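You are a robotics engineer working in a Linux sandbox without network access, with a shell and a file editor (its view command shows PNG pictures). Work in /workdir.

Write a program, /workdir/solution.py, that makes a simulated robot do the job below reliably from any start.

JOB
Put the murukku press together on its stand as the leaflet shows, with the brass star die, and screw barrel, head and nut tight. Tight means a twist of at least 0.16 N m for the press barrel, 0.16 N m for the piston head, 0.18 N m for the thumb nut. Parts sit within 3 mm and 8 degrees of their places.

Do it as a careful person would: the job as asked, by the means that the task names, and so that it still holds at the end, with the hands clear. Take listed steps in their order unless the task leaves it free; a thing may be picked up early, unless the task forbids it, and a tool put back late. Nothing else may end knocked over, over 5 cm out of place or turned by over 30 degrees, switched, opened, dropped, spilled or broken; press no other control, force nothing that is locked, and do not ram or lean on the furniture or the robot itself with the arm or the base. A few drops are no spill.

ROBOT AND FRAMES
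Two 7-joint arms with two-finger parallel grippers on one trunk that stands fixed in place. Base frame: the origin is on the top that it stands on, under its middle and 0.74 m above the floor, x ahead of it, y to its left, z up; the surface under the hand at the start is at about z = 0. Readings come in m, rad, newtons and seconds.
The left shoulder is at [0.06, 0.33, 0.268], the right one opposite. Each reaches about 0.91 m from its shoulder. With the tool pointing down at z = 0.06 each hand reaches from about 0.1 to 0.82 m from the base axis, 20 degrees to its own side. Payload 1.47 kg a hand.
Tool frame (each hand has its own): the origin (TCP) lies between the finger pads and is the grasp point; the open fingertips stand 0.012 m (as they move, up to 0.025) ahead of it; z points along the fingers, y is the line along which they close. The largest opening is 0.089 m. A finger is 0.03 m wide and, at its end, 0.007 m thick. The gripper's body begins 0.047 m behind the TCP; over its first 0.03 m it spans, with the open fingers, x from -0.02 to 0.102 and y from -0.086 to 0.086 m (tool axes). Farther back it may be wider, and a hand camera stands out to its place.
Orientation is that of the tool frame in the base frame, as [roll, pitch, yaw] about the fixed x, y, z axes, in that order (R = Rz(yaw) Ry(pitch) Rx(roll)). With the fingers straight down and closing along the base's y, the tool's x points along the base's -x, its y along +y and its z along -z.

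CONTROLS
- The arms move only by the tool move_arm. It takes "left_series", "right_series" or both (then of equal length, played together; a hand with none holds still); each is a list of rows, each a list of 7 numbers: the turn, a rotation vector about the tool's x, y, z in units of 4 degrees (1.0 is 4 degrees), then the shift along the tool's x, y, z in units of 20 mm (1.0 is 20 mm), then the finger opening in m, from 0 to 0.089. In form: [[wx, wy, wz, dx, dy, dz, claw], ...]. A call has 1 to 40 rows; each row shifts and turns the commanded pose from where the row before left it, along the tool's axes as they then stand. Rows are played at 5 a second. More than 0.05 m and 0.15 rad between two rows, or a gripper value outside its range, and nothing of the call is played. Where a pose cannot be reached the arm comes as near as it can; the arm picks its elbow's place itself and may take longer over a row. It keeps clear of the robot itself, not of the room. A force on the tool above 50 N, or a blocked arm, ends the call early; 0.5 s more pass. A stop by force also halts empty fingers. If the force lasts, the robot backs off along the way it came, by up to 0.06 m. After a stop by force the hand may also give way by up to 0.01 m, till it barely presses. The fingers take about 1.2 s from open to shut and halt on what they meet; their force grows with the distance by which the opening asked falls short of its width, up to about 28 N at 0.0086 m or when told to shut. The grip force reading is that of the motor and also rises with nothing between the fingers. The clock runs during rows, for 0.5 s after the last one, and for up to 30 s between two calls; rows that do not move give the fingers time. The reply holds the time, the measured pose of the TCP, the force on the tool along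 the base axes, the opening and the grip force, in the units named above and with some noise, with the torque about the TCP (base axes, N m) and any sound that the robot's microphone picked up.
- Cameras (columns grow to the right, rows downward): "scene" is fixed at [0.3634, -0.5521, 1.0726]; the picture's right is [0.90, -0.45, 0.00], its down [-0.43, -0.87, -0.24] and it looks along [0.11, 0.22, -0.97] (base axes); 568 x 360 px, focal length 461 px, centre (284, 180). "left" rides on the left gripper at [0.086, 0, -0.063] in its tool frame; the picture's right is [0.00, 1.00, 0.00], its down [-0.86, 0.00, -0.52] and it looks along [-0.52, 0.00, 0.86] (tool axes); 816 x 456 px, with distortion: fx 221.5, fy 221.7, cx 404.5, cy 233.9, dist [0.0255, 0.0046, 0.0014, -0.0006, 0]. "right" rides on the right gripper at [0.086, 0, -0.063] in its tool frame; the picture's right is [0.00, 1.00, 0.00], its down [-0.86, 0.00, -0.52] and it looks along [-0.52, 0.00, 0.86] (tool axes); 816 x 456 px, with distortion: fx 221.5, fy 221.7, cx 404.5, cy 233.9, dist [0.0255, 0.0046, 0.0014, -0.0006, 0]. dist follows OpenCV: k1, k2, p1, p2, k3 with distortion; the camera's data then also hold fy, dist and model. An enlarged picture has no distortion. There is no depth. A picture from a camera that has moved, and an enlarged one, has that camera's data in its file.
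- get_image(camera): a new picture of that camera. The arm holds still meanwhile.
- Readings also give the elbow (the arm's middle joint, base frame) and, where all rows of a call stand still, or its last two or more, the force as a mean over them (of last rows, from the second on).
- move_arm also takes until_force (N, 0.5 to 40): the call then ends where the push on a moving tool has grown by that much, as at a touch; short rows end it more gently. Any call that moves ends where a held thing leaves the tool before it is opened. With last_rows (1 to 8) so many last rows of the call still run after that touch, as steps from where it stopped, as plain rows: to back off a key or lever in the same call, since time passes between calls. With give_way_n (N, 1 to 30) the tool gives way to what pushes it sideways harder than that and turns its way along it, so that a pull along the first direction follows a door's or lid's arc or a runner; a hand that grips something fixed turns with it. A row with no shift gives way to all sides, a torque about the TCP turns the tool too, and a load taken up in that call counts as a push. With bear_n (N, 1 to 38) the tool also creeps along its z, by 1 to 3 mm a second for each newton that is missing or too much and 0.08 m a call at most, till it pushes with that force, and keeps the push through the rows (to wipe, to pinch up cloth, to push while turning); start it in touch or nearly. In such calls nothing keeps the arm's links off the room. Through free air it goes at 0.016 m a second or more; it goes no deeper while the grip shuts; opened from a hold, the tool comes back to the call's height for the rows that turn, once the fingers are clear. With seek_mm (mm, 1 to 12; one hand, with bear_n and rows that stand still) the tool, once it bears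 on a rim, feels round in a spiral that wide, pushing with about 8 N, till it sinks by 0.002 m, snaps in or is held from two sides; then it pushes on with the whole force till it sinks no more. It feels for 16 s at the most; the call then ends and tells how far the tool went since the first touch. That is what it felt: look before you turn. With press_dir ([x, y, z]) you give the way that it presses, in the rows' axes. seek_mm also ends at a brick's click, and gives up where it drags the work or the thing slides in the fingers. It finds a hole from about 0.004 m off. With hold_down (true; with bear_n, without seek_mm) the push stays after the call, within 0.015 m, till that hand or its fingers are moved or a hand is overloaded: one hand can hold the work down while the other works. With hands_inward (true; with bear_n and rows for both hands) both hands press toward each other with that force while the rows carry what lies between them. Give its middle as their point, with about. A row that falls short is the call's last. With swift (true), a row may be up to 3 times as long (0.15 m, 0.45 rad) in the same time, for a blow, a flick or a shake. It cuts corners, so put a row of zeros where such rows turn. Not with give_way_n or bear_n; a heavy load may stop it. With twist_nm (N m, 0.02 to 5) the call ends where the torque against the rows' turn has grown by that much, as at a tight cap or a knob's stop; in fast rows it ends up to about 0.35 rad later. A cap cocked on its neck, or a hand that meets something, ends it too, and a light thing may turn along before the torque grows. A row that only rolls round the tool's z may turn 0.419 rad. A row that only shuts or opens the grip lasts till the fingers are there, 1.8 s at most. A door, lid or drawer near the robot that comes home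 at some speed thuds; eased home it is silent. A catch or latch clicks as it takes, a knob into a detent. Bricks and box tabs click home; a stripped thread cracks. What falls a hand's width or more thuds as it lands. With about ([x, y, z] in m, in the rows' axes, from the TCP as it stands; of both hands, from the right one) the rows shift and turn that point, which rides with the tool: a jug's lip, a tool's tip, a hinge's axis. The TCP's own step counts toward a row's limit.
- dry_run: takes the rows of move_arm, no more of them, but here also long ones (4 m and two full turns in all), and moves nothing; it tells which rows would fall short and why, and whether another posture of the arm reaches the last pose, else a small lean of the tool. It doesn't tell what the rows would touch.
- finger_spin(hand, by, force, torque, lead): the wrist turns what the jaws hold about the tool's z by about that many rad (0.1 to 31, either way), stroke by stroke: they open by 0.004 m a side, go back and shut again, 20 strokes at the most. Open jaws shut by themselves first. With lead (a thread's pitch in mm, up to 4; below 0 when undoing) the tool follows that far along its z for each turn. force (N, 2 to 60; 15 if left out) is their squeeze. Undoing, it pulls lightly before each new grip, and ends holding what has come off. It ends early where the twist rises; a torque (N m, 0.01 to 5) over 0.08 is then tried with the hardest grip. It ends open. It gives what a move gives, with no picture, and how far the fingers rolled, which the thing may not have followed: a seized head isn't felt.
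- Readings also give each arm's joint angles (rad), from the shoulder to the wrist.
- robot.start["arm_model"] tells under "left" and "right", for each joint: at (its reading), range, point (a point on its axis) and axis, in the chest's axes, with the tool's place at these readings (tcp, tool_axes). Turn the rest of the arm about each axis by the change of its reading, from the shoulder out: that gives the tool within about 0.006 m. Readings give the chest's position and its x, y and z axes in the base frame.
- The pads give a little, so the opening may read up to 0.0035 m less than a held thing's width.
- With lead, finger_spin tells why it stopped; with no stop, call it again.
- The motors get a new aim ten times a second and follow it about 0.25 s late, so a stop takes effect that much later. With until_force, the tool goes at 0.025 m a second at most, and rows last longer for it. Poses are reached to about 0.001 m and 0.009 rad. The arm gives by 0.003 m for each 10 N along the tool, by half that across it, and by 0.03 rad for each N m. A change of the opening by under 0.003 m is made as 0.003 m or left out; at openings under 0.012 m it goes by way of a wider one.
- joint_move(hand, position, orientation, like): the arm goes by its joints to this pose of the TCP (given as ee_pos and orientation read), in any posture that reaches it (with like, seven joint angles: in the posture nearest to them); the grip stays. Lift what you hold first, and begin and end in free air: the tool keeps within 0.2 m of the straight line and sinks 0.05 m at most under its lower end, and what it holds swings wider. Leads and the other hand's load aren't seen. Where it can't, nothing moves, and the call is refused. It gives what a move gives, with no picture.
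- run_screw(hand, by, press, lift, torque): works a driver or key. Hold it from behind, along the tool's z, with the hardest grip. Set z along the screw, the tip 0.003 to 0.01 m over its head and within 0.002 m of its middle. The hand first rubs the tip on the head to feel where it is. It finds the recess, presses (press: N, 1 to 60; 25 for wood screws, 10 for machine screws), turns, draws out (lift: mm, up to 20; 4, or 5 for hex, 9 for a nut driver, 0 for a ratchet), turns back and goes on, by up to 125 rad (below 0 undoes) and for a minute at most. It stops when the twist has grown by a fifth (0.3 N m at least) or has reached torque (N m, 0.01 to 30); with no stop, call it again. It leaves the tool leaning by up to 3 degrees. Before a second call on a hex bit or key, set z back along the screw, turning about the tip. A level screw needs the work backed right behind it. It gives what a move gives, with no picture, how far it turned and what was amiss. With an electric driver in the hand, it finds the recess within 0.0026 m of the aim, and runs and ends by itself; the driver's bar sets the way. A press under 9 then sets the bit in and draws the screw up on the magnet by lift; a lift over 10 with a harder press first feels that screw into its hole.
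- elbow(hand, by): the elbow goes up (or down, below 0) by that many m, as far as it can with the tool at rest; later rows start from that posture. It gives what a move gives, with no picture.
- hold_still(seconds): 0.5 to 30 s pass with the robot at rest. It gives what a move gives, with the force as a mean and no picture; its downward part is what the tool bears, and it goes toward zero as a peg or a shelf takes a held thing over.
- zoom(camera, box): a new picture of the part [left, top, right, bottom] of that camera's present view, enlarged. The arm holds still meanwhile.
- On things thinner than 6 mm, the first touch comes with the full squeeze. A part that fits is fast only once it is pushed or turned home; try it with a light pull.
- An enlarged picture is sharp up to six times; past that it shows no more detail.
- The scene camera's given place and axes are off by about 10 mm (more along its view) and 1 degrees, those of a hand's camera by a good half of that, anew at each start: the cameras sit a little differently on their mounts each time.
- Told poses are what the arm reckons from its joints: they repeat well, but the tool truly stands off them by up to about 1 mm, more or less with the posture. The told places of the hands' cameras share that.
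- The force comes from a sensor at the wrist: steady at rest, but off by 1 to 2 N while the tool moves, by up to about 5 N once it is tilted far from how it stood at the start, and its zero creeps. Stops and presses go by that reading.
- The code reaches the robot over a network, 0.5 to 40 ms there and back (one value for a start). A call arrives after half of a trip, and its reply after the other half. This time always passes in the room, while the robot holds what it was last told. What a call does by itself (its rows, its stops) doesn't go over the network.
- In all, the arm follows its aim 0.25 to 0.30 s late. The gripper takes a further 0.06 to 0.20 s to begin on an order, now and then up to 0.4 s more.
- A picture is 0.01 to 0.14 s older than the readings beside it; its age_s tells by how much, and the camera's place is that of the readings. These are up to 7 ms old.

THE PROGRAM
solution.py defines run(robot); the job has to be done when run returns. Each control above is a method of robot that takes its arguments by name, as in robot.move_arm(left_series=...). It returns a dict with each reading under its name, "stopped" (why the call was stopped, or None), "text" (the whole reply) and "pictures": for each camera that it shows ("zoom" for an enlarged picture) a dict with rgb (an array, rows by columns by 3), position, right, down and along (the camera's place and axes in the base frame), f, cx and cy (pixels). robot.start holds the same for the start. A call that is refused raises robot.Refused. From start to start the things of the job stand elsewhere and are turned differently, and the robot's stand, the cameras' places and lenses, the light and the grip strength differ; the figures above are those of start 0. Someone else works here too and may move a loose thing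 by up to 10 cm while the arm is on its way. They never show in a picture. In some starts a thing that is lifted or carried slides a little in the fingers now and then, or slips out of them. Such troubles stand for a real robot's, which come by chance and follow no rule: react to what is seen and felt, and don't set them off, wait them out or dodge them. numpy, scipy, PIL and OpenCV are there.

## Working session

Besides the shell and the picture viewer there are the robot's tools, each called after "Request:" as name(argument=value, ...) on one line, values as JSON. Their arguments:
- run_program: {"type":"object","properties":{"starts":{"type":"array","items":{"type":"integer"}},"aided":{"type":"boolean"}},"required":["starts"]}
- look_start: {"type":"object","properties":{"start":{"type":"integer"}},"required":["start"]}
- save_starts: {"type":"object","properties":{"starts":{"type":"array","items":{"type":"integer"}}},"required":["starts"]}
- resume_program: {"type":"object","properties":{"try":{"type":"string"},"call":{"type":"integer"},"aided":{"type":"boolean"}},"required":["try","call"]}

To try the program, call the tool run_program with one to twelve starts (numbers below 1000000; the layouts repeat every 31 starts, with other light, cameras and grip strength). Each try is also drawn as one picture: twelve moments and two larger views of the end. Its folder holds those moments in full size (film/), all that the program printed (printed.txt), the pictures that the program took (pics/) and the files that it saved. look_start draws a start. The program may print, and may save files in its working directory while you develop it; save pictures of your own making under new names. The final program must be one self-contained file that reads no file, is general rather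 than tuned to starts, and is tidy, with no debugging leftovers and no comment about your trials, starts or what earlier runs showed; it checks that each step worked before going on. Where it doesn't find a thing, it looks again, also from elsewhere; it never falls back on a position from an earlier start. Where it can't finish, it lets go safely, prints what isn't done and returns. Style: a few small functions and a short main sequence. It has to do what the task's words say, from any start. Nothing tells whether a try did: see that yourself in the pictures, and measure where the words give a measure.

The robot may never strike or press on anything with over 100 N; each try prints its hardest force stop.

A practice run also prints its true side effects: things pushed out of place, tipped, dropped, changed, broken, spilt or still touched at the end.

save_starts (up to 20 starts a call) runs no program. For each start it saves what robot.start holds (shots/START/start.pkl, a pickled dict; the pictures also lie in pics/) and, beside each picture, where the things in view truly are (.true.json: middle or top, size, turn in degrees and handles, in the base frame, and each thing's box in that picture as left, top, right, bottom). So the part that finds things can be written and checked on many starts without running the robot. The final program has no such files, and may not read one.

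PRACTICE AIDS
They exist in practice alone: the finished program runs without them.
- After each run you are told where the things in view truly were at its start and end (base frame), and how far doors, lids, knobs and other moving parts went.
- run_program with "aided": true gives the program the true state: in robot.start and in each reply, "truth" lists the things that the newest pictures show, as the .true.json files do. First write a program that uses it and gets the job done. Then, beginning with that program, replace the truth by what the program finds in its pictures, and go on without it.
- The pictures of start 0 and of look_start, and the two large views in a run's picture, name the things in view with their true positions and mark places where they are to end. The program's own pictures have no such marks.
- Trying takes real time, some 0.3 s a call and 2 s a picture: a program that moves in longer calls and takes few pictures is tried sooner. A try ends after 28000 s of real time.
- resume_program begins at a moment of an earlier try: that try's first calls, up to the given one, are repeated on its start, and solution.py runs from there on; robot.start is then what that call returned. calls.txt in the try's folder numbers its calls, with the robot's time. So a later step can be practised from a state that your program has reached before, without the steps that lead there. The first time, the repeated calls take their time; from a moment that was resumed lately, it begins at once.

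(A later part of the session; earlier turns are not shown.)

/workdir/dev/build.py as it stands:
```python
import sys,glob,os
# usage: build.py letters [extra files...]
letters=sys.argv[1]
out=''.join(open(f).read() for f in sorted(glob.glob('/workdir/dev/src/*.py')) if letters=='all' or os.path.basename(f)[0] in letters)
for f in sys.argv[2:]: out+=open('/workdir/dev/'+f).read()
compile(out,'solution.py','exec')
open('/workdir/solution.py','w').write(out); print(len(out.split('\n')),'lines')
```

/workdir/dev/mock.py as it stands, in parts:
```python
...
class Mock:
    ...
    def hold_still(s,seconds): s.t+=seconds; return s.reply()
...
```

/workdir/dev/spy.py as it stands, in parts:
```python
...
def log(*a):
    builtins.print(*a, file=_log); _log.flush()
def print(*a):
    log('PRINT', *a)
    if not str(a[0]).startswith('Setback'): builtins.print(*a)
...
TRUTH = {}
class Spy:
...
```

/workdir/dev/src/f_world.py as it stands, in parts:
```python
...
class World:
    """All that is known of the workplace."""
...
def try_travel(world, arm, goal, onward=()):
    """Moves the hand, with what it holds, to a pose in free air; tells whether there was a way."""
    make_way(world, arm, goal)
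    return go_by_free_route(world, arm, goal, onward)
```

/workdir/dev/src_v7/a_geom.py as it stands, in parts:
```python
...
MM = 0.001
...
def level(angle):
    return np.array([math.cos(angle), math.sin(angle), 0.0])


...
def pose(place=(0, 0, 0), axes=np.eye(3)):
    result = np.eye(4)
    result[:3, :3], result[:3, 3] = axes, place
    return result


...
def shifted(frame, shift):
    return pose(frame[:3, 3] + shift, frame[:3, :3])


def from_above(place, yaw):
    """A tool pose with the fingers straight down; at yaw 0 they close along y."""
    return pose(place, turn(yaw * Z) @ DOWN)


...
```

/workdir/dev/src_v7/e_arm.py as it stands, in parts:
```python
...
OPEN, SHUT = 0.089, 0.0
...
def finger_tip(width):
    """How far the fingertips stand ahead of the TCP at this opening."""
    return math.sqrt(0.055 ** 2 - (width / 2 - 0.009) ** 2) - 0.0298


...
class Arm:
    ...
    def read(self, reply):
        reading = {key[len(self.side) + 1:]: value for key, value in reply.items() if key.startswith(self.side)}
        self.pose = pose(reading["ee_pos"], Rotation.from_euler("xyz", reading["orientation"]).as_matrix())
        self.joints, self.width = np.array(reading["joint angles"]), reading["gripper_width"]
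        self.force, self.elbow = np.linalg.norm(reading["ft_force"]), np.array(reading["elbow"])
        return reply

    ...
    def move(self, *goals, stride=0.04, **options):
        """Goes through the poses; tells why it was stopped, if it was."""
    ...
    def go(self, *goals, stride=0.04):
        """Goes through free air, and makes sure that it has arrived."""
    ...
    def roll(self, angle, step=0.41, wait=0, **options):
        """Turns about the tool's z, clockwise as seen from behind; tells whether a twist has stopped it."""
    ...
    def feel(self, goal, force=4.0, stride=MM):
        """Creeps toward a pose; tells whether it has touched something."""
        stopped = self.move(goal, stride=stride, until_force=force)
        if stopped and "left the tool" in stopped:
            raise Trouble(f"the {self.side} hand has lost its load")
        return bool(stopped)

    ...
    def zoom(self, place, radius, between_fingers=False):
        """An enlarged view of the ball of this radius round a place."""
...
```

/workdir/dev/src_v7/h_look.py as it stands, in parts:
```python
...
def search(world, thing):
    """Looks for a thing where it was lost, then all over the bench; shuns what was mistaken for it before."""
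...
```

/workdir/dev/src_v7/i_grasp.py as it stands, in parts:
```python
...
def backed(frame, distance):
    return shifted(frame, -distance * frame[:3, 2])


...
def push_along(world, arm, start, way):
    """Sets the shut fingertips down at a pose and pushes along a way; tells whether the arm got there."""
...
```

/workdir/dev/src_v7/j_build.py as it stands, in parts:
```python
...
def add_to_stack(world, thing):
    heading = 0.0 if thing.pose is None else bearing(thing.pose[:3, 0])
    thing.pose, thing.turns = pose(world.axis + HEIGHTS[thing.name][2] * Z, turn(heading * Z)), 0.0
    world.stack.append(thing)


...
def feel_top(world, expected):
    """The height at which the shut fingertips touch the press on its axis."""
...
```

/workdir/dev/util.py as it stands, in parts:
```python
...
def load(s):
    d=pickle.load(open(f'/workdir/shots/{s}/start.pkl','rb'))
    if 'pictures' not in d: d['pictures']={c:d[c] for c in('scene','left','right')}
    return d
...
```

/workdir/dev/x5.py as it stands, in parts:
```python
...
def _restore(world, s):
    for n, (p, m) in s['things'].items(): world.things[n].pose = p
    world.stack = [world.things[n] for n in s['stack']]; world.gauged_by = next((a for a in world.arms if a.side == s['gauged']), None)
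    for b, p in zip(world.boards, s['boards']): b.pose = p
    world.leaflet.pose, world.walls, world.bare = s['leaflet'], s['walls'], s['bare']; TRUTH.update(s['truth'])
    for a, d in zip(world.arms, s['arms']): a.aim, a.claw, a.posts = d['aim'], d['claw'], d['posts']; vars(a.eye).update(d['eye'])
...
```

```bash
cd /workdir; ls runs/055_start128 runs/055_start128/pics | head -40; cat runs/055_start128/printed.txt; grep -n "" runs/054_start128/log.txt | sed -n '/STEP 1/,/STEP 2/p' | cut -c1-220 | sed -n 1,140p | grep -v "dry" | tail -90
```

```text
runs/055_start128:
calls.txt
film
film.png
log.txt
pics
printed.txt
shots.pkl
solution.py

runs/055_start128/pics:
245_zoom.json
245_zoom.png
249_zoom.json
249_zoom.png
253_zoom.json
253_zoom.png
258_zoom.json
258_zoom.png
262_zoom.json
262_zoom.png
266_zoom.json
266_zoom.png
270_zoom.json
270_zoom.png
[0.191, 0.016, 0.029] 21 0.0 ring [0.188, 0.013, 0.025] 0
centre 6 0.034341360134997855
[0.191, 0.016, 0.029] 21 0.0 ring [0.188, 0.013, 0.025] 0
centre 12 0.03424136013499786
[0.191, 0.016, 0.029] 21 1.0 ring [0.188, 0.014, 0.025] 0
side 0.0 0.037741360134997855
[0.191, 0.016, 0.029] 20 1.0 ring [0.188, 0.014, 0.025] 0
side 1.5707963267948966 0.03694136013499786
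[0.191, 0.016, 0.029] 20 1.0 ring [0.188, 0.014, 0.025] 0
side 3.141592653589793 0.03154136013499786
[0.191, 0.016, 0.029] 20 1.0 ring [0.188, 0.014, 0.025] 0
side 4.71238898038469 0.031641360134997853
[0.191, 0.016, 0.029] 21 1.0 ring [0.188, 0.014, 0.025] 0
251:  #204 move_a r {'n': 1} t=359 p=[0.1916 0.0157 0.0578] tilt=10.1 yaw=-150 f=[-0.6  0.6  0.4] tq=[-0.07 -0.13  0.  ] w=0.0629 g=0 q=[-0.1  0.2  1.2  2.5 -0.2  0.7  0.8] 
252:  #205 move_a r {'n': 5} t=361 p=[0.2022 0.0218 0.1268] tilt=10.0 yaw=-150 f=[-0.4  0.2  0. ] tq=[-0.04 -0.1  -0.02] w=0.0629 g=0 q=[-0.2 -0.2  1.3  2.4  0.3  1.   0.4] 
253:> feel_top
254:  #207 move_a r {'n': 7} t=364 p=[0.1885 0.014  0.0768] tilt=0.3 yaw=-150 f=[-0.5  0.3  0.5] tq=[-0.04 -0.1  -0.03] w=0.0000 g=15 q=[-0.1 -0.3  1.4  2.6  0.4  0.6  0.4] 
255:  #208 move_a r {'n': 1} t=365 p=[0.1882 0.0142 0.0636] tilt=0.1 yaw=-150 f=[-0.4  0.3  0.4] tq=[-0.04 -0.1  -0.01] w=0.0000 g=15 q=[-0.2 -0.2  1.5  2.6  0.4  0.6  0.4] 
256:  #209 move_a r {'n': 25, 'until_force': 3} t=367 p=[0.1884 0.0144 0.0592] tilt=0.1 yaw=-150 f=[-1.   0.3  1.6] tq=[-0.02 -0.08  0.  ] w=0.0000 g=15 q=[-0.3 -0.2  1.6  2.6  0.4  0.6  0.4] stopped in row 7 (right hand
257:  #210 move_a r {'n': 2} t=368 p=[0.1885 0.0135 0.0872] tilt=0.3 yaw=-150 f=[-0.2  0.   0.2] tq=[ 0.   -0.06 -0.01] w=0.0000 g=16 q=[-0.  -0.3  1.3  2.6  0.5  0.7  0.4] 
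258:  = feel_top 0.0347 expected 0.0224
259:> coax_die
260:  #212 move_a r {'n': 16} t=372 p=[0.1494 0.0135 0.1126] tilt=1.9 yaw=135 f=[-0.3  0.2  0.1] tq=[-0.04 -0.08 -0.03] w=0.0000 g=15 q=[ 0.  -0.7  1.3  2.6  0.8  1.   1.5] 
261:  #213 move_a r {'n': 10} t=374 p=[0.1266 0.0134 0.1292] tilt=0.1 yaw=90 f=[-0.4  0.3  0.4] tq=[-0.03 -0.1  -0.02] w=0.0000 g=16 q=[ 0.  -0.9  1.3  2.5  0.9  1.2  2.2] 
262:  #214 move_a r {'n': 21, 'until_force': 3} t=379 p=[0.1263 0.0129 0.0662] tilt=0.1 yaw=90 f=[-0.5 -0.1  0.5] tq=[ 0.01 -0.11 -0.01] w=0.0000 g=15 q=[-0.1 -0.8  1.5  2.6  1.1  1.   2.2] 
263:  #215 move_a r {'n': 16, 'until_force': 2} t=382 p=[0.1266 0.0127 0.0576] tilt=0.1 yaw=90 f=[-0.5  0.1  0.7] tq=[-0.03 -0.11 -0.02] w=0.0000 g=15 q=[-0.1 -0.8  1.5  2.6  1.1  1.   2.2] 
264:  #216 move_a r {'n': 15, 'until_force': 6} t=386 p=[0.156  0.0132 0.0576] tilt=0.1 yaw=90 f=[-0.4  0.3  0.2] tq=[-0.04 -0.08 -0.02] w=0.0000 g=15 q=[-0.2 -0.8  1.6  2.6  1.1  1.   2.1] 
265:  #217 move_a r {'n': 6} t=388 p=[0.1564 0.0129 0.1285] tilt=0.0 yaw=90 f=[-0.7  0.2  0.3] tq=[-0.02 -0.13 -0.02] w=0.0000 g=15 q=[-0.1 -0.9  1.3  2.5  0.9  1.2  2.2] 
266:> feel_top
267:  #219 move_a r {'n': 8} t=390 p=[0.188  0.0134 0.0761] tilt=0.4 yaw=105 f=[-0.3  0.1  0.6] tq=[-0.01 -0.07 -0.03] w=0.0000 g=15 q=[-0.3 -0.7  1.5  2.5  1.   1.   1.8] 
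268:  #220 move_a r {'n': 1} t=391 p=[0.1884 0.0136 0.0633] tilt=0.4 yaw=105 f=[-0.9  0.3  0.6] tq=[-0.05 -0.16 -0.02] w=0.0000 g=15 q=[-0.3 -0.7  1.6  2.5  1.   0.9  1.8] 
269:  #221 move_a r {'n': 25, 'until_force': 3} t=393 p=[0.1885 0.013  0.0567] tilt=0.4 yaw=105 f=[-0.7 -0.1  1.6] tq=[-0.02 -0.1  -0.01] w=0.0000 g=15 q=[-0.3 -0.7  1.6  2.5  1.   0.9  1.8] stopped in row 10 (right hand
270:  #222 move_a r {'n': 2} t=394 p=[0.1883 0.0141 0.0867] tilt=0.2 yaw=105 f=[-0.6  0.2  0.4] tq=[-0.02 -0.11 -0.02] w=0.0000 g=16 q=[-0.2 -0.7  1.5  2.5  0.9  1.   1.8] 
271:  = feel_top 0.0322 expected 0.0224
272:> coax_die
273:  #224 move_a r {'n': 30} t=401 p=[0.2499 0.0141 0.1287] tilt=0.1 yaw=-90 f=[-0.6  0.4  0.6] tq=[-0.06 -0.11 -0.01] w=0.0000 g=16 q=[ 0.1 -0.2  1.   2.5  0.2  0.8 -0.7] 
274:  #225 move_a r {'n': 21, 'until_force': 3} t=406 p=[0.25   0.014  0.0653] tilt=0.0 yaw=-90 f=[-0.8  0.2  0.6] tq=[-0.03 -0.14 -0.02] w=0.0000 g=15 q=[ 0.   0.1  1.   2.5 -0.2  0.6 -0.4] 
275:  #226 move_a r {'n': 16, 'until_force': 2} t=409 p=[0.2497 0.0142 0.0575] tilt=0.1 yaw=-90 f=[-0.8  0.1  0.5] tq=[-0.01 -0.14 -0.02] w=0.0000 g=15 q=[ 0.   0.1  1.   2.5 -0.2  0.6 -0.3] 
276:  #227 move_a r {'n': 15, 'until_force': 6} t=413 p=[0.2203 0.0142 0.0575] tilt=0.2 yaw=-90 f=[0.8 0.4 1.2] tq=[ 0.02 -0.14 -0.02] w=0.0000 g=15 q=[ 0.1  0.1  1.1  2.6 -0.1  0.5 -0.4] 
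277:  #228 move_a r {'n': 6} t=414 p=[0.22   0.0137 0.1273] tilt=0.4 yaw=-90 f=[-0.7  0.1  0.4] tq=[-0.01 -0.14 -0.03] w=0.0000 g=16 q=[ 0.1 -0.3  1.   2.5  0.3  0.8 -0.7] 
278:  #229 move_a r {'n': 1} t=415 p=[0.2201 0.0136 0.1289] tilt=0.2 yaw=-90 f=[-0.5  0.1  0. ] tq=[ 0.   -0.09 -0.02] w=0.0000 g=16 q=[ 0.1 -0.3  1.   2.5  0.3  0.8 -0.7] 
279:> feel_top
280:  #231 move_a r {'n': 6} t=417 p=[0.188  0.014  0.0769] tilt=0.0 yaw=-90 f=[-0.7  0.2  0.4] tq=[-0.03 -0.13 -0.02] w=0.0000 g=15 q=[ 0.1 -0.2  1.2  2.6  0.2  0.6 -0.5] 
281:  #232 move_a r {'n': 1} t=418 p=[0.1881 0.0142 0.0641] tilt=0.1 yaw=-90 f=[-1.1  0.2  0.6] tq=[-0.01 -0.19 -0.01] w=0.0000 g=15 q=[-0.  -0.1  1.2  2.6  0.1  0.6 -0.4] 
282:  #233 move_a r {'n': 25, 'until_force': 3} t=420 p=[0.1881 0.0141 0.0578] tilt=0.1 yaw=-90 f=[-1.4 -1.2  2.3] tq=[-0.01 -0.1  -0.03] w=0.0000 g=15 q=[-0.  -0.   1.3  2.6  0.   0.5 -0.4] stopped in row 9 (right hand)
283:  #234 move_a r {'n': 2} t=421 p=[0.1873 0.0134 0.0872] tilt=0.2 yaw=-90 f=[-0.3  0.3  0.3] tq=[-0.04 -0.08 -0.03] w=0.0000 g=16 q=[ 0.1 -0.2  1.1  2.6  0.3  0.7 -0.6] 
284:  = feel_top 0.0333 expected 0.0224
285:> coax_die
286:  #236 move_a r {'n': 13} t=424 p=[ 0.1879 -0.0357  0.1198] tilt=2.2 yaw=-162 f=[-0.6  0.5  0.5] tq=[-0.06 -0.11 -0.03] w=0.0000 g=16 q=[ 0.1 -0.7  1.1  2.7  0.7  0.9  0.3] 
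287:  #237 move_a r {'n': 4} t=426 p=[ 0.1884 -0.0487  0.1289] tilt=0.1 yaw=-180 f=[-0.4  0.3  0.6] tq=[-0.03 -0.08 -0.02] w=0.0000 g=16 q=[ 0.1 -0.7  1.   2.7  0.7  1.   0.6] 
288:  #238 move_a r {'n': 21, 'until_force': 3} t=430 p=[ 0.188  -0.0488  0.0657] tilt=0.1 yaw=-180 f=[-0.5  0.4  0.4] tq=[-0.04 -0.1  -0.01] w=0.0000 g=15 q=[-0.  -0.6  1.3  2.8  0.8  0.8  0.5] 
289:  #239 move_a r {'n': 16, 'until_force': 2} t=434 p=[ 0.1879 -0.0491  0.058 ] tilt=0.0 yaw=-180 f=[-0.7  0.2  0.6] tq=[-0.02 -0.13 -0.02] w=0.0000 g=15 q=[-0.  -0.5  1.3  2.8  0.8  0.7  0.5] 
290:  #240 move_a r {'n': 15, 'until_force': 6} t=438 p=[ 0.1878 -0.0183  0.0578] tilt=0.0 yaw=-180 f=[-1.1  0.6  0.2] tq=[-0.04 -0.17 -0.01] w=0.0000 g=15 q=[-0.2 -0.5  1.5  2.7  0.8  0.7  0.6] 
291:  #241 move_a r {'n': 6} t=439 p=[ 0.1885 -0.0188  0.1278] tilt=0.1 yaw=-180 f=[-0.7  0.   0.1] tq=[-0.01 -0.12 -0.01] w=0.0000 g=15 q=[ 0.  -0.7  1.1  2.6  0.7  1.   0.6] 
292:> feel_top
293:  #243 move_a r {'n': 6} t=441 p=[0.1879 0.0134 0.076 ] tilt=0.2 yaw=-180 f=[-0.7  0.1  0.5] tq=[ 0.01 -0.12 -0.01] w=0.0000 g=15 q=[-0.2 -0.5  1.5  2.6  0.7  0.8  0.7] 
294:  #244 move_a r {'n': 1} t=442 p=[0.1876 0.0135 0.063 ] tilt=0.3 yaw=-180 f=[-0.6  0.5  1. ] tq=[-0.06 -0.1  -0.02] w=0.0000 g=15 q=[-0.3 -0.5  1.6  2.6  0.8  0.7  0.7] 
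295:  #245 move_a r {'n': 25, 'until_force': 3} t=444 p=[0.188  0.0135 0.0586] tilt=0.2 yaw=180 f=[-1.4 -0.4  1.8] tq=[-0.02 -0.12 -0.02] w=0.0000 g=15 q=[-0.3 -0.5  1.6  2.6  0.8  0.7  0.7] stopped in row 7 (right hand)
296:  #246 move_a r {'n': 2} t=445 p=[0.1879 0.0133 0.0864] tilt=0.1 yaw=180 f=[-1.   0.1  0.4] tq=[-0.01 -0.16 -0.02] w=0.0000 g=15 q=[-0.2 -0.5  1.4  2.6  0.7  0.8  0.7] 
297:  = feel_top 0.0341 expected 0.0224
298:> coax_die
299:  #248 move_a r {'n': 28} t=451 p=[0.1878 0.0759 0.1282] tilt=0.3 yaw=0 f=[-0.8  0.4  0.1] tq=[-0.04 -0.12 -0.02] w=0.0000 g=16 q=[ 0.3 -0.   1.   2.4  0.   0.8 -1.9] 
300:  #249 move_a r {'n': 1} t=452 p=[0.1881 0.0758 0.1283] tilt=0.4 yaw=-0 f=[-0.8  0.4  0.1] tq=[-0.04 -0.13 -0.01] w=0.0000 g=15 q=[ 0.3 -0.   1.   2.4  0.   0.8 -1.9] 
301:  #250 move_a r {'n': 21, 'until_force': 3} t=456 p=[0.1877 0.0758 0.0655] tilt=0.3 yaw=0 f=[-1.   0.4  0.6] tq=[-0.04 -0.16 -0.02] w=0.0000 g=15 q=[ 0.3  0.2  0.9  2.4 -0.3  0.6 -1.7] 
302:  #251 move_a r {'n': 16, 'until_force': 2} t=460 p=[0.1879 0.0755 0.0579] tilt=0.3 yaw=0 f=[-1.2  0.4  0.6] tq=[-0.03 -0.2  -0.01] w=0.0000 g=15 q=[ 0.3  0.3  0.9  2.4 -0.4  0.6 -1.6] 
303:  #252 move_a r {'n': 15, 'until_force': 6} t=464 p=[0.188  0.0457 0.0577] tilt=0.3 yaw=0 f=[-0.5  1.5  0.7] tq=[-0.02 -0.12 -0.02] w=0.0000 g=15 q=[ 0.2  0.1  1.   2.5 -0.2  0.6 -1.7] 
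304:  #253 move_a r {'n': 6} t=465 p=[0.1881 0.0456 0.1279] tilt=0.3 yaw=0 f=[-0.7  0.   0.3] tq=[ 0.02 -0.12 -0.03] w=0.0000 g=16 q=[ 0.2 -0.2  1.   2.5  0.2  0.8 -2.1] 
305:> feel_top
306:  #255 move_a r {'n': 8} t=468 p=[0.1877 0.0134 0.0753] tilt=0.3 yaw=-30 f=[-0.9  0.   0.4] tq=[ 0.01 -0.16 -0.02] w=0.0000 g=16 q=[ 0.1 -0.1  1.1  2.6  0.2  0.6 -1.6] 
307:  #256 move_a r {'n': 1} t=468 p=[0.1884 0.0137 0.0774] tilt=0.3 yaw=-30 f=[-1.1  0.1  0.4] tq=[-0.01 -0.18 -0.01] w=0.0000 g=15 q=[ 0.1 -0.1  1.1  2.6  0.2  0.6 -1.5] 
308:  #257 move_a r {'n': 1} t=469 p=[0.1887 0.0143 0.065 ] tilt=0.4 yaw=-30 f=[-1.1  0.6  0.3] tq=[-0.06 -0.17 -0.01] w=0.0000 g=16 q=[ 0.1 -0.   1.1  2.6  0.1  0.6 -1.5] 
309:  #258 move_a r {'n': 1} t=470 p=[0.188  0.0127 0.0633] tilt=0.4 yaw=-30 f=[-0.7  0.2  0.3] tq=[-0.02 -0.13 -0.03] w=0.0000 g=15 q=[ 0.1 -0.1  1.1  2.6  0.1  0.5 -1.5] 
310:  #259 move_a r {'n': 25, 'until_force': 3} t=472 p=[0.1885 0.0135 0.0572] tilt=0.4 yaw=-30 f=[-0.9  0.3  1.2] tq=[-0.07 -0.16 -0.02] w=0.0000 g=15 q=[ 0.1 -0.   1.1  2.6  0.   0.5 -1.4] stopped in row 8 (right hand)
311:  #260 move_a r {'n': 2} t=473 p=[0.1876 0.0138 0.0866] tilt=0.4 yaw=-30 f=[-1.   0.4  0.2] tq=[-0.05 -0.14 -0.03] w=0.0000 g=15 q=[ 0.2 -0.2  1.1  2.6  0.3  0.6 -1.6] 
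312:  = feel_top 0.0327 expected 0.0224
313:> coax_die
314:  #262 move_a r {'n': 16} t=476 p=[ 0.168  -0.0064  0.1056] tilt=3.1 yaw=-119 f=[-0.7  0.1 -0.1] tq=[ 0.   -0.12 -0.02] w=0.0000 g=16 q=[ 0.1 -0.6  1.2  2.6  0.7  0.9 -0.3] 
315:  #263 move_a r {'n': 15} t=480 p=[ 0.1483 -0.026   0.1246] tilt=0.8 yaw=153 f=[-1.4  0.3  0.3] tq=[-0.02 -0.2  -0.03] w=0.0000 g=15 q=[ 0.1 -1.   1.2  2.6  1.   1.2  1. ] 
316:  #264 move_a r {'n': 4} t=481 p=[ 0.1439 -0.0302  0.1286] tilt=0.1 yaw=135 f=[-0.9  0.5  0.3] tq=[-0.04 -0.16 -0.03] w=0.0000 g=15 q=[ 0.1 -1.   1.2  2.7  1.   1.3  1.3] 
317:  #265 move_a r {'n': 21, 'until_force': 3} t=486 p=[ 0.1441 -0.0296  0.0658] tilt=0.0 yaw=135 f=[-0.9  0.7  0.3] tq=[-0.07 -0.17 -0.02] w=0.0000 g=15 q=[-0.  -1.   1.4  2.7  1.2  1.1  1.3] 
318:  #266 move_a r {'n': 16, 'until_force': 2} t=490 p=[ 0.1441 -0.03    0.058 ] tilt=0.1 yaw=135 f=[-0.9  0.5  0.5] tq=[-0.06 -0.16 -0.01] w=0.0000 g=15 q=[-0.  -1.   1.4  2.7  1.2  1.1  1.2] 
319:  #267 move_a r {'n': 16, 'until_force': 6} t=494 p=[ 0.1656 -0.0085  0.0576] tilt=0.1 yaw=135 f=[-0.9  0.6  0.1] tq=[-0.09 -0.16 -0.02] w=0.0000 g=15 q=[-0.2 -0.9  1.5  2.6  1.2  1.1  1.2] 
320:  #268 move_a r {'n': 6} t=495 p=[ 0.165  -0.0086  0.128 ] tilt=0.1 yaw=135 f=[-1.2  0.5  0.4] tq=[-0.06 -0.22 -0.04] w=0.0000 g=15 q=[-0.1 -1.   1.2  2.6  1.   1.2  1.3] 
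321:> feel_top
322:  #270 move_a r {'n': 6} t=497 p=[0.1883 0.0146 0.0754] tilt=0.4 yaw=135 f=[-0.8  0.4  0.5] tq=[-0.04 -0.15 -0.03] w=0.0000 g=15 q=[-0.3 -0.9  1.5  2.5  1.1  1.1  1.2] 
323:  #271 move_a r {'n': 1} t=498 p=[0.1883 0.0134 0.0771] tilt=0.3 yaw=135 f=[-0.9  0.5  0.7] tq=[-0.05 -0.15 -0.01] w=0.0000 g=15 q=[-0.3 -0.9  1.5  2.5  1.1  1.1  1.2] 
324:  #272 move_a r {'n': 1} t=499 p=[0.1883 0.0135 0.0637] tilt=0.2 yaw=135 f=[-1.2  0.6  0.5] tq=[-0.06 -0.2  -0.01] w=0.0000 g=16 q=[-0.3 -0.9  1.5  2.5  1.1  1.1  1.2] 
325:  #273 move_a r {'n': 25, 'until_force': 3} t=502 p=[0.1881 0.0136 0.0558] tilt=0.2 yaw=135 f=[-1.4  0.   1.6] tq=[-0.06 -0.18 -0.02] w=0.0000 g=15 q=[-0.3 -0.9  1.6  2.5  1.2  1.   1.2] stopped in row 12 (right hand
326:  #274 move_a r {'n': 2} t=502 p=[0.188  0.0132 0.0868] tilt=0.3 yaw=135 f=[-1.   0.6  0.3] tq=[-0.07 -0.18 -0.02] w=0.0000 g=15 q=[-0.3 -0.9  1.5  2.5  1.1  1.1  1.2] 
327:  = feel_top 0.0313 expected 0.0224
328:> coax_die
329:  #276 move_a r {'n': 30} t=509 p=[0.2325 0.0573 0.1285] tilt=0.0 yaw=-45 f=[-0.9  0.2  0.7] tq=[ 0.   -0.17 -0.02] w=0.0000 g=15 q=[-0.4 -0.2  1.5  2.4  0.3  0.8 -1.4] 
330:  #277 move_a r {'n': 21, 'until_force': 3} t=514 p=[0.232  0.0572 0.0651] tilt=0.0 yaw=-45 f=[-1.   0.1  0.7] tq=[ 0.01 -0.18 -0.02] w=0.0000 g=15 q=[-0.8 -0.3  2.   2.4  0.5  0.7 -1.6] 
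331:  #278 move_a r {'n': 16, 'until_force': 2} t=518 p=[0.2322 0.0569 0.0575] tilt=0.0 yaw=-45 f=[-1.   0.1  0.3] tq=[ 0.01 -0.17 -0.02] w=0.0000 g=15 q=[-0.8 -0.4  2.   2.4  0.6  0.7 -1.6] 
332:  #279 move_a r {'n': 16, 'until_force': 6} t=521 p=[0.2107 0.0357 0.0571] tilt=0.0 yaw=-45 f=[-0.5  1.   0.1] tq=[-0.03 -0.18 -0.04] w=0.0000 g=15 q=[-0.7 -0.3  1.9  2.5  0.5  0.6 -1.5] 
333:  #280 move_a r {'n': 6} t=523 p=[0.2106 0.0358 0.1276] tilt=0.1 yaw=-45 f=[-1.4  0.1  0.2] tq=[-0.02 -0.21 -0.02] w=0.0000 g=16 q=[-0.1 -0.3  1.3  2.4  0.4  0.8 -1.5] 
334:> search star die
335:  #282 move_a r {'n': 5} t=526 p=[0.1174 0.0371 0.2409] tilt=1.9 yaw=-21 f=[-1.1  0.4  1. ] tq=[-0.05 -0.16 -0.03] w=0.0888 g=0 q=[ 0.4 -0.6  0.9  2.3  0.5  1.2 -1.8] 
336:  #283 move_a r {'n': 2} t=527 p=[0.0939 0.0364 0.2693] tilt=0.2 yaw=-15 f=[-0.9  0.1  0.4] tq=[ 0.   -0.16 -0.03] w=0.0888 g=0 q=[ 0.4 -0.6  0.9  2.3  0.5  1.3 -1.8] 
337:  #284 zoom right pic40
338:  #286 move_a r {'n': 10} t=530 p=[0.1232 0.0289 0.2685] tilt=2.8 yaw=-69 f=[-0.8  0.1  0.6] tq=[-0.01 -0.15 -0.02] w=0.0888 g=0 q=[ 0.2 -0.8  0.9  2.3  0.6  1.4 -1.1] 
339:  #287 move_a r {'n': 18} t=534 p=[0.1808 0.0138 0.2686] tilt=0.9 yaw=-177 f=[-1.   0.2  0.2] tq=[-0.01 -0.18 -0.03] w=0.0888 g=0 q=[-0.3 -1.1  1.   2.2  0.8  1.6  0.4] 
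340:  #288 move_a r {'n': 4} t=535 p=[0.1911 0.0105 0.2685] tilt=0.3 yaw=165 f=[-1.   0.1  0.4] tq=[ 0.   -0.15 -0.03] w=0.0888 g=0 q=[-0.3 -1.1  1.   2.2  0.9  1.7  0.7] 
```

```bash
cd /workdir; cat > dev/x12.py <<'EOF'

def begin(robot, d, step):
    global T0
    T0 = _time.time(); robot = Spy(robot); robot.n, s = _pickle.load(open(d + '/ck.pkl', 'rb'))[step]
    robot.start = _pickle.load(open(d + '/start.pkl', 'rb')); world = World(robot); r = robot.hold_still(seconds=0.5)
    for a in world.arms: a.read(r)
    _restore(world, s)
    for a in world.arms: a.aim = a.pose
    return world
def show(arm, world):
    arm.zoom(world.axis + 0.03 * Z, 0.05); t = TRUTH['star die']; builtins.print(t['centre'], t['tilt'], t['yaw'], 'ring', TRUTH['die ring']['centre'], TRUTH['die ring']['tilt'])
def run(robot):
    world = begin(robot, '/workdir/runs/054_start128', 1); die = world.things['star die']; add_to_stack(world, die)
    arm = world.gauged_by = world.arms[1]; arm.claw = SHUT
    arm.go(shifted(arm.aim, 0.03 * Z)); show(arm, world)
    rim = world.things["ring"].top + 1.2 * MM + finger_tip(SHUT)
    for heading in np.radians((180, 270, 225, 0)):
        for yaw in (heading + math.pi / 2, heading - math.pi / 2):
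            start = from_above(world.axis + rim * Z - 0.052 * level(heading), yaw)
            if push_along(world, arm, start, 0.034 * level(heading)):
                break
        builtins.print('heading', np.degrees(heading), feel_top(world, die.top)); show(arm, world)
EOF
python dev/build.py all spy.py x5.py x12.py
```

```text
2285 lines
```

Request:
resume_program(try="054_start128", call=210, aided=true)

```text
start 128: the program ran to its end; ended at 468 s after 58 calls; force stops 0; side effects: none; picture: runs/056_start128/film.png
truly, at the start (base frame, m): press stand middle [0.188, 0.013, 0.011], turned 161.0 degrees; die ring middle [0.304, 0.222, 0.02], turned 103.0 degrees; star die middle [0.217, 0.343, 0.022], turned -94.0 degrees; crank middle [0.245, -0.198, 0.035], turned 75.0 degrees; washer middle [0.239, -0.34, 0.023], turned -91.0 degrees; press barrel middle [0.297, 0.42, 0.037], turned -82.0 degrees; piston head middle [0.317, -0.304, 0.04], turned 148.0 degrees; thumb nut middle [0.309, -0.402, 0.01], turned -40.0 degrees; murukku press leaflet middle [0.542, 0.029, 0.133], turned -93.0 degrees; crank board middle [0.295, -0.281, 0.011], turned -91.0 degrees; ribbon die middle [0.212, 0.263, 0.022], turned -94.0 degrees; die board middle [0.267, 0.339, 0.011], turned -94.0 degrees
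truly, at the end (base frame, m): press stand middle [0.18, 0.004, 0.011], turned 161.0 degrees; die ring middle [0.179, 0.003, 0.025], turned 94.0 degrees; star die middle [0.182, 0.005, 0.029], turned 1.0 degrees; crank middle [0.245, -0.198, 0.035], turned 75.0 degrees; washer middle [0.239, -0.34, 0.023], turned -91.0 degrees; press barrel middle [0.361, 0.09, 0.048], turned -172.0 degrees; piston head middle [0.317, -0.304, 0.04], turned 148.0 degrees; thumb nut middle [0.309, -0.402, 0.01], turned -40.0 degrees; ribbon die middle [0.212, 0.263, 0.022], turned -94.0 degrees; crank board middle [0.295, -0.281, 0.011], turned -91.0 degrees; die board middle [0.267, 0.339, 0.011], turned -94.0 degrees; murukku press leaflet middle [0.542, 0.029, 0.133], turned -93.0 degrees; sev die middle [0.223, 0.423, 0.022], turned -94.0 degrees
[0.191, 0.016, 0.029] 21 0.0 ring [0.188, 0.013, 0.025] 0
heading 180.0 0.035041360134997854
[0.187, 0.016, 0.029] 21 1.0 ring [0.184, 0.013, 0.025] 0
heading 270.0 0.03494136013499786
[0.187, 0.01, 0.029] 21 1.0 ring [0.184, 0.008, 0.025] 0
heading 225.0 0.03594136013499786
[0.182, 0.005, 0.029] 21 1.0 ring [0.179, 0.002, 0.025] 0
heading 0.0 0.037041360134997856
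[0.182, 0.005, 0.029] 20 1.0 ring [0.179, 0.003, 0.025] 0
```

```bash
cd /workdir; cat dev/src/d_fit.py | sed -n 1,141p; cat > dev/t58.py <<'EOF'
import glob, re, numpy as np
np.set_printoptions(precision=1, suppress=True, linewidth=200)
for f in sorted(glob.glob('runs/*/log.txt')):
    L = open(f).read().split('\n')
    for i, l in enumerate(L):
        if 'fit look_in_hand star die' in l:
            m = re.search(r'star die ([\d.]+) \[(.*)\]', l); v = np.array(m.group(2).split(), float)
            prev = [x for x in L[max(0, i - 14):i] if 'yaw=' in x]
            yaw = float(re.search(r'yaw=(-?\d+)', prev[-1]).group(1)); tilt = float(re.search(r'tilt=([\d.]+)', prev[-1]).group(1))
            a = np.radians(yaw); xdir = -np.array([np.cos(a), np.sin(a)])
            press = any('check_press' in x for x in L[max(0, i - 8):i])
            top = next((x for x in L[i:i + 40] if '= feel_top' in x), '')
            print(f.split('/')[1], 'press' if press else 'table', m.group(1), 'tilt', tilt, 'x %.1f z %.1f' % (1000 * v[:2] @ xdir, 1000 * v[2]), 'rot', np.degrees(np.linalg.norm(v[3:])).round(1), top.strip()[:20])
EOF
python dev/t58.py
```

```text
# ---------------------------------------------------------------- fitting outlines to pictures

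def trace(view, corners, spacing):
    """Points along the outline of a convex piece: in space, in the picture, their outward normals, the polygon."""
    pixels, depth = view.project(corners)
    order = hull_order(pixels)
    polygon, ahead = pixels[order], np.roll(order, -1)
    edges = pixels[ahead] - polygon
    lengths = np.linalg.norm(edges, axis=1) + 1e-9
    ends = np.cumsum(lengths)
    count = int(np.clip(ends[-1] * depth.mean() / view.f / spacing, 12, 150))
    along = (np.arange(count) + 0.5) * ends[-1] / count
    edge = np.searchsorted(ends, along)
    share = (1 - (ends[edge] - along) / lengths[edge])[:, None]
    points = corners[order[edge]] * (1 - share) + corners[ahead[edge]] * share
    normals = np.c_[edges[edge, 1], -edges[edge, 0]] / lengths[edge, None]
    return points, view.project(points)[0], normals, polygon


def outline(view, thing, frame, others=()):
    """The visible outline of a thing, piece by piece: colour, points, pixels, normals."""
    traced = [(colour, *trace(view, apply(frame, corners), 1.5 * MM)) for colour, corners in thing.pieces]
    margin = 1.0 * MM * view.f / view.project(frame[:3, 3])[1]
    covers = [polygon for *_, polygon in traced if not thing.thin] + list(others)
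    result = []
    for colour, points, pixels, normals, own in traced:
        if colour in thing.colours:
            free = np.ones(len(points), bool)
            for polygon in covers:
                if polygon is not own:
                    free &= in_polygon(pixels, polygon) < -margin
            result.append((colour, points[free], pixels[free], normals[free]))
    rims = [trace(view, apply(frame, corners), 1.5 * MM) for corners in thing.hole]
    for points, pixels, normals, own in rims:
        free = np.ones(len(points), bool)
        for *_, polygon in rims:
            free &= (polygon is own) | (in_polygon(pixels, polygon) > 0)
        for polygon in others:
            free &= in_polygon(pixels, polygon) < -margin
        result.append((thing.pieces[0][0], points[free], pixels[free], -normals[free]))
    return [piece for piece in result if len(piece[1])]


def find_edges(view, colour, pixels, normals, reach):
    """Where along each normal the colour ends, in pixels, and how clearly; NaN where that is hidden."""
    step = max(0.6, reach / 8)
    offsets = step * np.arange(-11, 12)
    profile = view.sample(colour, pixels[:, None] + offsets[:, None] * normals[:, None])
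    hidden = np.isnan(profile[:, 8:15]).any(1)
    drop = np.nan_to_num(profile[:, :-1] - profile[:, 1:])
    where = (offsets[1:] + offsets[:-1]) / 2
    strength = ndimage.convolve1d(drop, np.ones(5), mode="constant")
    best = np.argmax(strength * np.exp(-0.5 * (where / (8 * step)) ** 2), 1)
    near = np.maximum(drop, 0) * (np.abs(np.arange(len(where)) - best[:, None]) <= 3)
    found = (near * where).sum(1) / (near.sum(1) + 1e-6)
    return found, np.where(hidden, np.nan, np.clip(strength[np.arange(len(best)), best], 0, 1))


def edge_terms(view, thing, frame, others, reach):
    """Misses of the outline in m, their clearness, and their slopes for the thing's and the camera's motion."""
    camera, terms = view.camera, []
    for colour, points, pixels, normals in outline(view, thing, frame, others):
        local = apply(inverse(camera), points)
        scale = np.maximum(local[:, 2], 0.004) / view.f
        miss, clear = find_edges(view, colour, pixels, normals, reach / scale.mean())
        slope = np.c_[normals, -(normals * (pixels - view.middle) / view.f).sum(1)]
        world = slope @ camera[:3, :3].T
        terms.append(np.c_[miss * scale, clear, scale, world, np.cross(points - frame[:3, 3], world),
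                           -slope, -np.cross(local, slope)])
    terms = np.vstack(terms) if terms else np.zeros((0, 15))
    return terms[~np.isnan(terms[:, 1])]


def silhouettes(view, things):
    polygons = []
    for thing in things:
        for _, corners in thing.pieces:
            pixels = view.project(apply(thing.pose, corners))[0]
            polygons.append(pixels[hull_order(pixels)])
    return polygons


def nudge(frame, step):
    return pose(frame[:3, 3] + step[:3], turn(step[3:]) @ frame[:3, :3])


LOOSE = np.array([0.02, 0.02, 0.02, 0.5, 0.5, 0.5])
RESTING = np.array([0.02, 0.02, 1e-6, 1e-5, 1e-5, 0.5])
GRIPPED = np.array([0.005, 0.002, 0.005, 0.01, 0.15, 0.01])
COARSE_TO_FINE = MM * np.array([10, 8, 5, 3, 2, 1.5, 1.5])
DRIFT = 2 * MM


def solve_step(terms, slopes, reach, prior, moved):
    """A robust least-squares step that shrinks the misses, held back by the prior's spreads."""
    miss, clear, pixel = terms[:, 0], terms[:, 1], terms[:, 2]
    spread, step = np.maximum(reach / 3, pixel), np.zeros(len(prior))
    for _ in range(3):
        weight = clear ** 2 / (spread ** 2 + (miss - slopes @ step) ** 2) / 10
        step = np.linalg.solve(slopes.T * weight @ slopes + np.diag(prior ** -2.0),
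                               slopes.T @ (weight * miss) - moved / prior ** 2)
    return step, float(np.mean((clear > 0.35) & (np.abs(miss - slopes @ step) < 1.0 * MM + pixel)))


def change(start, frame):
    return np.r_[frame[:3, 3] - start[:3, 3], turn_vector(frame[:3, :3] @ start[:3, :3].T)]


def fit(thing, start, views, freedom=LOOSE, reaches=COARSE_TO_FINE, others=(), axes=np.eye(3)):
    """The pose near start at which the thing's outline matches the pictures, and the share of it that does.

    The freedom tells how far it may shift along the axes and turn about them. Each picture may be a little off.
    The share is NaN if too little of the outline is in sight.
    """
    frame, match, basis, drifts = start, 0.0, np.kron(np.eye(2), axes), np.zeros((len(views), 3))
    covers, prior = [silhouettes(view, others) for view in views], np.r_[freedom, np.full(drifts.size, DRIFT / 2)]
    for reach in reaches:
        shares = [edge_terms(view, thing, shifted(frame, drift), cover, reach)
                  for view, drift, cover in zip(views, drifts, covers)]
        if sum(map(len, shares)) < 24:
            return frame, math.nan
        terms, own = np.vstack(shares), linalg.block_diag(*(share[:, 3:6] for share in shares))
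        moved = np.r_[change(start, frame) @ basis, drifts.ravel()]
        step, match = solve_step(terms, np.c_[terms[:, 3:9] @ basis, own], reach, prior, moved)
        frame, drifts = nudge(frame, basis @ step[:6]), drifts + step[6:].reshape(-1, 3)
    return frame, match * (1 - 0.6 * ramp(np.linalg.norm(drifts, axis=1).mean(), 0.7 * DRIFT, 2 * DRIFT))


def fit_mounting(eye, stand, views, others):
    """Learns a camera's mounting error, and the stand's place, from pictures of the stand from many sides."""
    start, match = stand.pose, 0.0
    prior = np.r_[RESTING, [0.008] * 3, [0.015] * 3]
    for reach in np.r_[0.02, 0.02, COARSE_TO_FINE]:
        terms = np.vstack([edge_terms(view, stand, stand.pose, silhouettes(view, others), reach) for view in views])
        moved = np.r_[change(start, stand.pose), change(np.eye(4), eye.error)]
        step, match = solve_step(terms, terms[:, 3:], reach, prior, moved)
        stand.pose = nudge(stand.pose, step[:6])
        eye.error = eye.error @ pose(step[6:9], turn(step[9:]))
    return match
027_start2 press 1.00 tilt 15.1 x 1.4 z 1.4 rot 0.3 = feel_top 0.0227 ex
027_start28 press 0.85 tilt 0.2 x -4.4 z -1.4 rot 0.3 = feel_top 0.0233 ex
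027_start3 table 0.66 tilt 24.9 x -2.5 z -3.1 rot 2.1 
027_start3 table 0.66 tilt 24.9 x -2.9 z -7.2 rot 3.3 
027_start3 table 0.65 tilt 24.9 x -2.4 z -2.2 rot 18.9 
027_start3 table 0.58 tilt 24.9 x -0.2 z -6.9 rot 11.2 
027_start3 table 0.64 tilt 24.9 x -1.6 z -1.9 rot 35.9 
029_start0 press 0.86 tilt 0.2 x 0.5 z 2.2 rot 0.2 = feel_top 0.0213 ex
029_start1 press 0.85 tilt 0.1 x 1.1 z 2.1 rot 0.9 = feel_top 0.0223 ex
029_start13 press 0.84 tilt 0.5 x 0.4 z 2.0 rot 0.7 = feel_top 0.0225 ex
029_start18 press 0.88 tilt 0.1 x -0.2 z 1.1 rot 0.1 = feel_top 0.0225 ex
029_start2 press 0.77 tilt 15.0 x 1.8 z 1.9 rot 1.1 = feel_top 0.0225 ex
031_start0 press 0.85 tilt 0.3 x 0.2 z 2.8 rot 0.5 = feel_top 0.0213 ex
031_start1 press 0.84 tilt 0.3 x 0.8 z 1.9 rot 0.7 = feel_top 0.0223 ex
031_start13 press 0.83 tilt 0.3 x -0.5 z 2.2 rot 0.8 = feel_top 0.0224 ex
031_start18 press 0.84 tilt 0.3 x 0.7 z 2.0 rot 1.0 = feel_top 0.0224 ex
031_start2 press 0.77 tilt 15.3 x 0.8 z 1.5 rot 1.5 = feel_top 0.0228 ex
031_start3 press 0.88 tilt 0.2 x 0.5 z 1.9 rot 0.2 = feel_top 0.0225 ex
032_start0 press 0.85 tilt 0.4 x 0.6 z 3.5 rot 0.2 = feel_top 0.0216 ex
032_start1 press 0.85 tilt 0.4 x -0.6 z 1.5 rot 0.9 = feel_top 0.0225 ex
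032_start11 table 1.00 tilt 4.9 x -1.2 z -1.2 rot 0.4 
032_start13 press 0.84 tilt 0.0 x -0.7 z 1.3 rot 1.2 = feel_top 0.0225 ex
032_start18 press 0.85 tilt 0.2 x 1.3 z 2.3 rot 0.5 = feel_top 0.0228 ex
032_start4 press 0.86 tilt 0.3 x 0.1 z 2.7 rot 1.1 = feel_top 0.0223 ex
032_start6 press 0.87 tilt 0.4 x -1.2 z 2.2 rot 0.6 = feel_top 0.0224 ex
032_start8 press 0.87 tilt 0.1 x 0.7 z 1.7 rot 0.3 = feel_top 0.0228 ex
033_start0 table 1.00 tilt 0.1 x -0.8 z 2.3 rot 1.0 
034_start0 table 1.00 tilt 0.6 x -1.2 z 2.6 rot 0.7 
035_start1 press 0.82 tilt 0.3 x -0.4 z 1.8 rot 0.3 = feel_top 0.0224 ex
035_start11 press 0.85 tilt 0.3 x 0.0 z 2.6 rot 1.0 = feel_top 0.0221 ex
035_start12 press 0.84 tilt 0.3 x 0.5 z 2.5 rot 0.2 = feel_top 0.0226 ex
035_start20 press 0.88 tilt 0.1 x 0.4 z 1.3 rot 0.9 = feel_top 0.0226 ex
035_start23 press 0.84 tilt 0.4 x -0.2 z 1.7 rot 0.5 = feel_top 0.0224 ex
035_start4 press 0.85 tilt 0.4 x -0.1 z 2.6 rot 0.8 = feel_top 0.0224 ex
035_start5 press 0.85 tilt 0.1 x 0.4 z 1.1 rot 0.6 = feel_top 0.0219 ex
035_start8 press 0.88 tilt 0.2 x 1.1 z 0.9 rot 0.6 = feel_top 0.0226 ex
036_start10 press 0.84 tilt 0.2 x 1.4 z 4.0 rot 3.6 = feel_top 0.0227 ex
036_start7 press 0.88 tilt 0.1 x -0.2 z 2.6 rot 0.1 = feel_top 0.0219 ex
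036_start9 press 0.64 tilt 9.8 x 1.6 z 1.1 rot 5.1 = feel_top 0.0220 ex
038_start46 press 0.76 tilt 15.3 x -1.0 z 2.3 rot 0.7 = feel_top 0.0225 ex
038_start47 press 0.84 tilt 0.1 x 0.7 z 2.8 rot 1.3 = feel_top 0.0224 ex
038_start48 press 0.88 tilt 0.1 x 0.5 z 2.2 rot 0.9 = feel_top 0.0223 ex
038_start50 press 0.83 tilt 0.1 x -1.3 z 3.0 rot 0.3 = feel_top 0.0226 ex
038_start52 press 0.84 tilt 0.2 x -1.1 z 1.9 rot 0.9 = feel_top 0.0223 ex
038_start53 press 0.81 tilt 0.2 x 0.2 z 1.9 rot 0.7 = feel_top 0.0224 ex
039_start55 press 0.81 tilt 0.1 x -2.0 z 1.9 rot 0.5 = feel_top 0.0222 ex
039_start56 press 0.69 tilt 14.9 x -1.6 z 1.7 rot 0.3 = feel_top 0.0225 ex
039_start57 press 0.88 tilt 0.3 x -0.3 z 2.2 rot 0.0 = feel_top 0.0224 ex
039_start58 press 0.83 tilt 0.2 x -1.1 z 1.9 rot 0.1 = feel_top 0.0225 ex
039_start60 press 0.85 tilt 0.2 x 0.1 z 2.2 rot 0.9 = feel_top 0.0219 ex
039_start61 press 0.82 tilt 0.3 x -0.0 z 2.3 rot 0.2 = feel_top 0.0223 ex
039_start63 press 0.84 tilt 0.1 x 0.3 z 1.7 rot 1.0 = feel_top 0.0222 ex
039_start65 press 0.86 tilt 0.2 x -0.0 z 1.7 rot 1.0 = feel_top 0.0224 ex
039_start66 press 0.87 tilt 0.4 x -0.1 z 1.6 rot 0.3 = feel_top 0.0220 ex
039_start67 press 0.86 tilt 0.2 x -0.2 z 2.4 rot 0.8 = feel_top 0.0227 ex
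039_start70 press 0.85 tilt 0.2 x -1.1 z 1.6 rot 0.1 = feel_top 0.0226 ex
039_start73 press 0.84 tilt 0.4 x 0.6 z 1.8 rot 0.6 = feel_top 0.0222 ex
040_start56 press 0.69 tilt 15.1 x -0.3 z 2.1 rot 0.3 = feel_top 0.0223 ex
040_start60 press 0.90 tilt 0.2 x 0.3 z 2.0 rot 0.2 = feel_top 0.0221 ex
040_start65 press 0.85 tilt 0.1 x -1.5 z 1.6 rot 0.5 = feel_top 0.0226 ex
040_start73 press 0.82 tilt 0.2 x 0.8 z 0.4 rot 0.9 = feel_top 0.0222 ex
040_start74 press 0.84 tilt 0.4 x -1.3 z 2.6 rot 0.5 = feel_top 0.0220 ex
040_start75 press 0.86 tilt 0.6 x -0.1 z 2.4 rot 0.8 = feel_top 0.0223 ex
040_start76 press 0.68 tilt 10.2 x 1.3 z 0.3 rot 3.6 = feel_top 0.0223 ex
040_start80 press 0.88 tilt 0.1 x -0.7 z 2.9 rot 0.1 = feel_top 0.0219 ex
040_start82 press 0.82 tilt 0.1 x -0.7 z 2.5 rot 0.8 = feel_top 0.0224 ex
040_start85 press 0.84 tilt 0.1 x 0.7 z 1.3 rot 0.9 = feel_top 0.0222 ex
040_start90 press 0.87 tilt 0.1 x -0.5 z 1.5 rot 0.6 = feel_top 0.0223 ex
040_start91 press 0.87 tilt 0.3 x 0.0 z 1.8 rot 0.5 = feel_top 0.0223 ex
041_start51 press 0.82 tilt 0.1 x -1.3 z 2.1 rot 0.1 = feel_top 0.0221 ex
041_start60 press 0.86 tilt 0.0 x -0.8 z 2.2 rot 0.4 = feel_top 0.0216 ex
041_start65 press 0.84 tilt 0.4 x -1.2 z 2.1 rot 0.6 = feel_top 0.0226 ex
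041_start66 press 0.84 tilt 0.2 x -0.8 z 1.2 rot 0.5 = feel_top 0.0219 ex
041_start70 press 0.82 tilt 0.3 x -1.5 z 2.1 rot 0.1 = feel_top 0.0226 ex
041_start76 press 0.70 tilt 9.7 x 1.4 z 0.8 rot 0.6 = feel_top 0.0222 ex
041_start82 press 0.82 tilt 0.2 x -0.3 z 0.7 rot 0.2 = feel_top 0.0225 ex
041_start90 press 0.86 tilt 0.2 x -0.1 z 2.5 rot 0.4 = feel_top 0.0222 ex
046_start111 press 0.91 tilt 0.1 x 1.3 z 2.1 rot 0.3 = feel_top 0.0224 ex
046_start112 press 0.82 tilt 0.3 x -0.7 z 2.4 rot 0.7 = feel_top 0.0224 ex
046_start121 press 0.81 tilt 0.2 x -0.9 z 1.5 rot 0.4 = feel_top 0.0223 ex
046_start122 press 0.84 tilt 0.1 x 0.4 z 2.1 rot 0.4 = feel_top 0.0223 ex
046_start143 press 0.88 tilt 0.1 x 0.5 z 1.8 rot 0.1 = feel_top 0.0221 ex
046_start174 press 0.84 tilt 0.2 x -2.2 z 1.4 rot 0.3 = feel_top 0.0224 ex
054_start124 press 0.72 tilt 14.9 x -2.0 z -0.1 rot 0.4 = feel_top 0.0219 ex
054_start125 press 0.87 tilt 0.4 x 0.6 z 2.9 rot 0.5 = feel_top 0.0224 ex
054_start127 press 0.84 tilt 0.3 x -0.4 z 2.5 rot 0.2 = feel_top 0.0224 ex
054_start128 press 0.69 tilt 10.0 x 2.4 z 1.8 rot 2.3 = feel_top 0.0347 ex
054_start129 press 0.83 tilt 0.1 x -1.2 z 1.9 rot 0.8 = feel_top 0.0224 ex
054_start130 press 0.82 tilt 0.3 x -0.5 z 2.3 rot 0.6 = feel_top 0.0226 ex
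054_start144 press 0.81 tilt 0.2 x -0.4 z 2.2 rot 0.6 = feel_top 0.0225 ex
054_start152 press 0.57 tilt 24.9 x -1.2 z -0.6 rot 0.6 = feel_top 0.0229 ex
```

```bash
cd /workdir; python - <<'EOF'
s = open('dev/x12.py').read()
s = s[:s.index("    rim = world")] + '''    tip = finger_tip(SHUT); heading = np.radians(225)
    for off, force, slide in ((0.030, 5, 0), (0.030, 12, 0), (0.031, 8, 0.004), (0.022, 12, 0), (0.028, 8, -0.003)):
        for yaw in (heading + math.pi / 2, heading - math.pi / 2):
            start = from_above(world.axis + (0.045 + tip) * Z - off * level(heading), yaw)
            if try_travel(world, arm, backed(start, 0.03), [start]): break
        arm.go(start); arm.feel(shifted(start, -0.014 * Z), 2, 0.4 * MM); builtins.print('touch', off, arm.pose[2, 3] - tip)
        arm.roll(0, wait=15, bear_n=force); builtins.print('borne', force, arm.pose[2, 3] - tip); show(arm, world)
        if slide:
            arm.move(shifted(arm.aim, slide * level(heading)), stride=0.5 * MM, bear_n=force); builtins.print('slid', arm.pose[:3, 3] - tip * Z); show(arm, world)
        arm.aim = arm.pose; arm.go(shifted(arm.aim, 0.03 * Z)); show(arm, world)
'''
open('dev/x12.py', 'w').write(s)
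EOF
python dev/build.py all spy.py x5.py x12.py
```

```text
2288 lines
```

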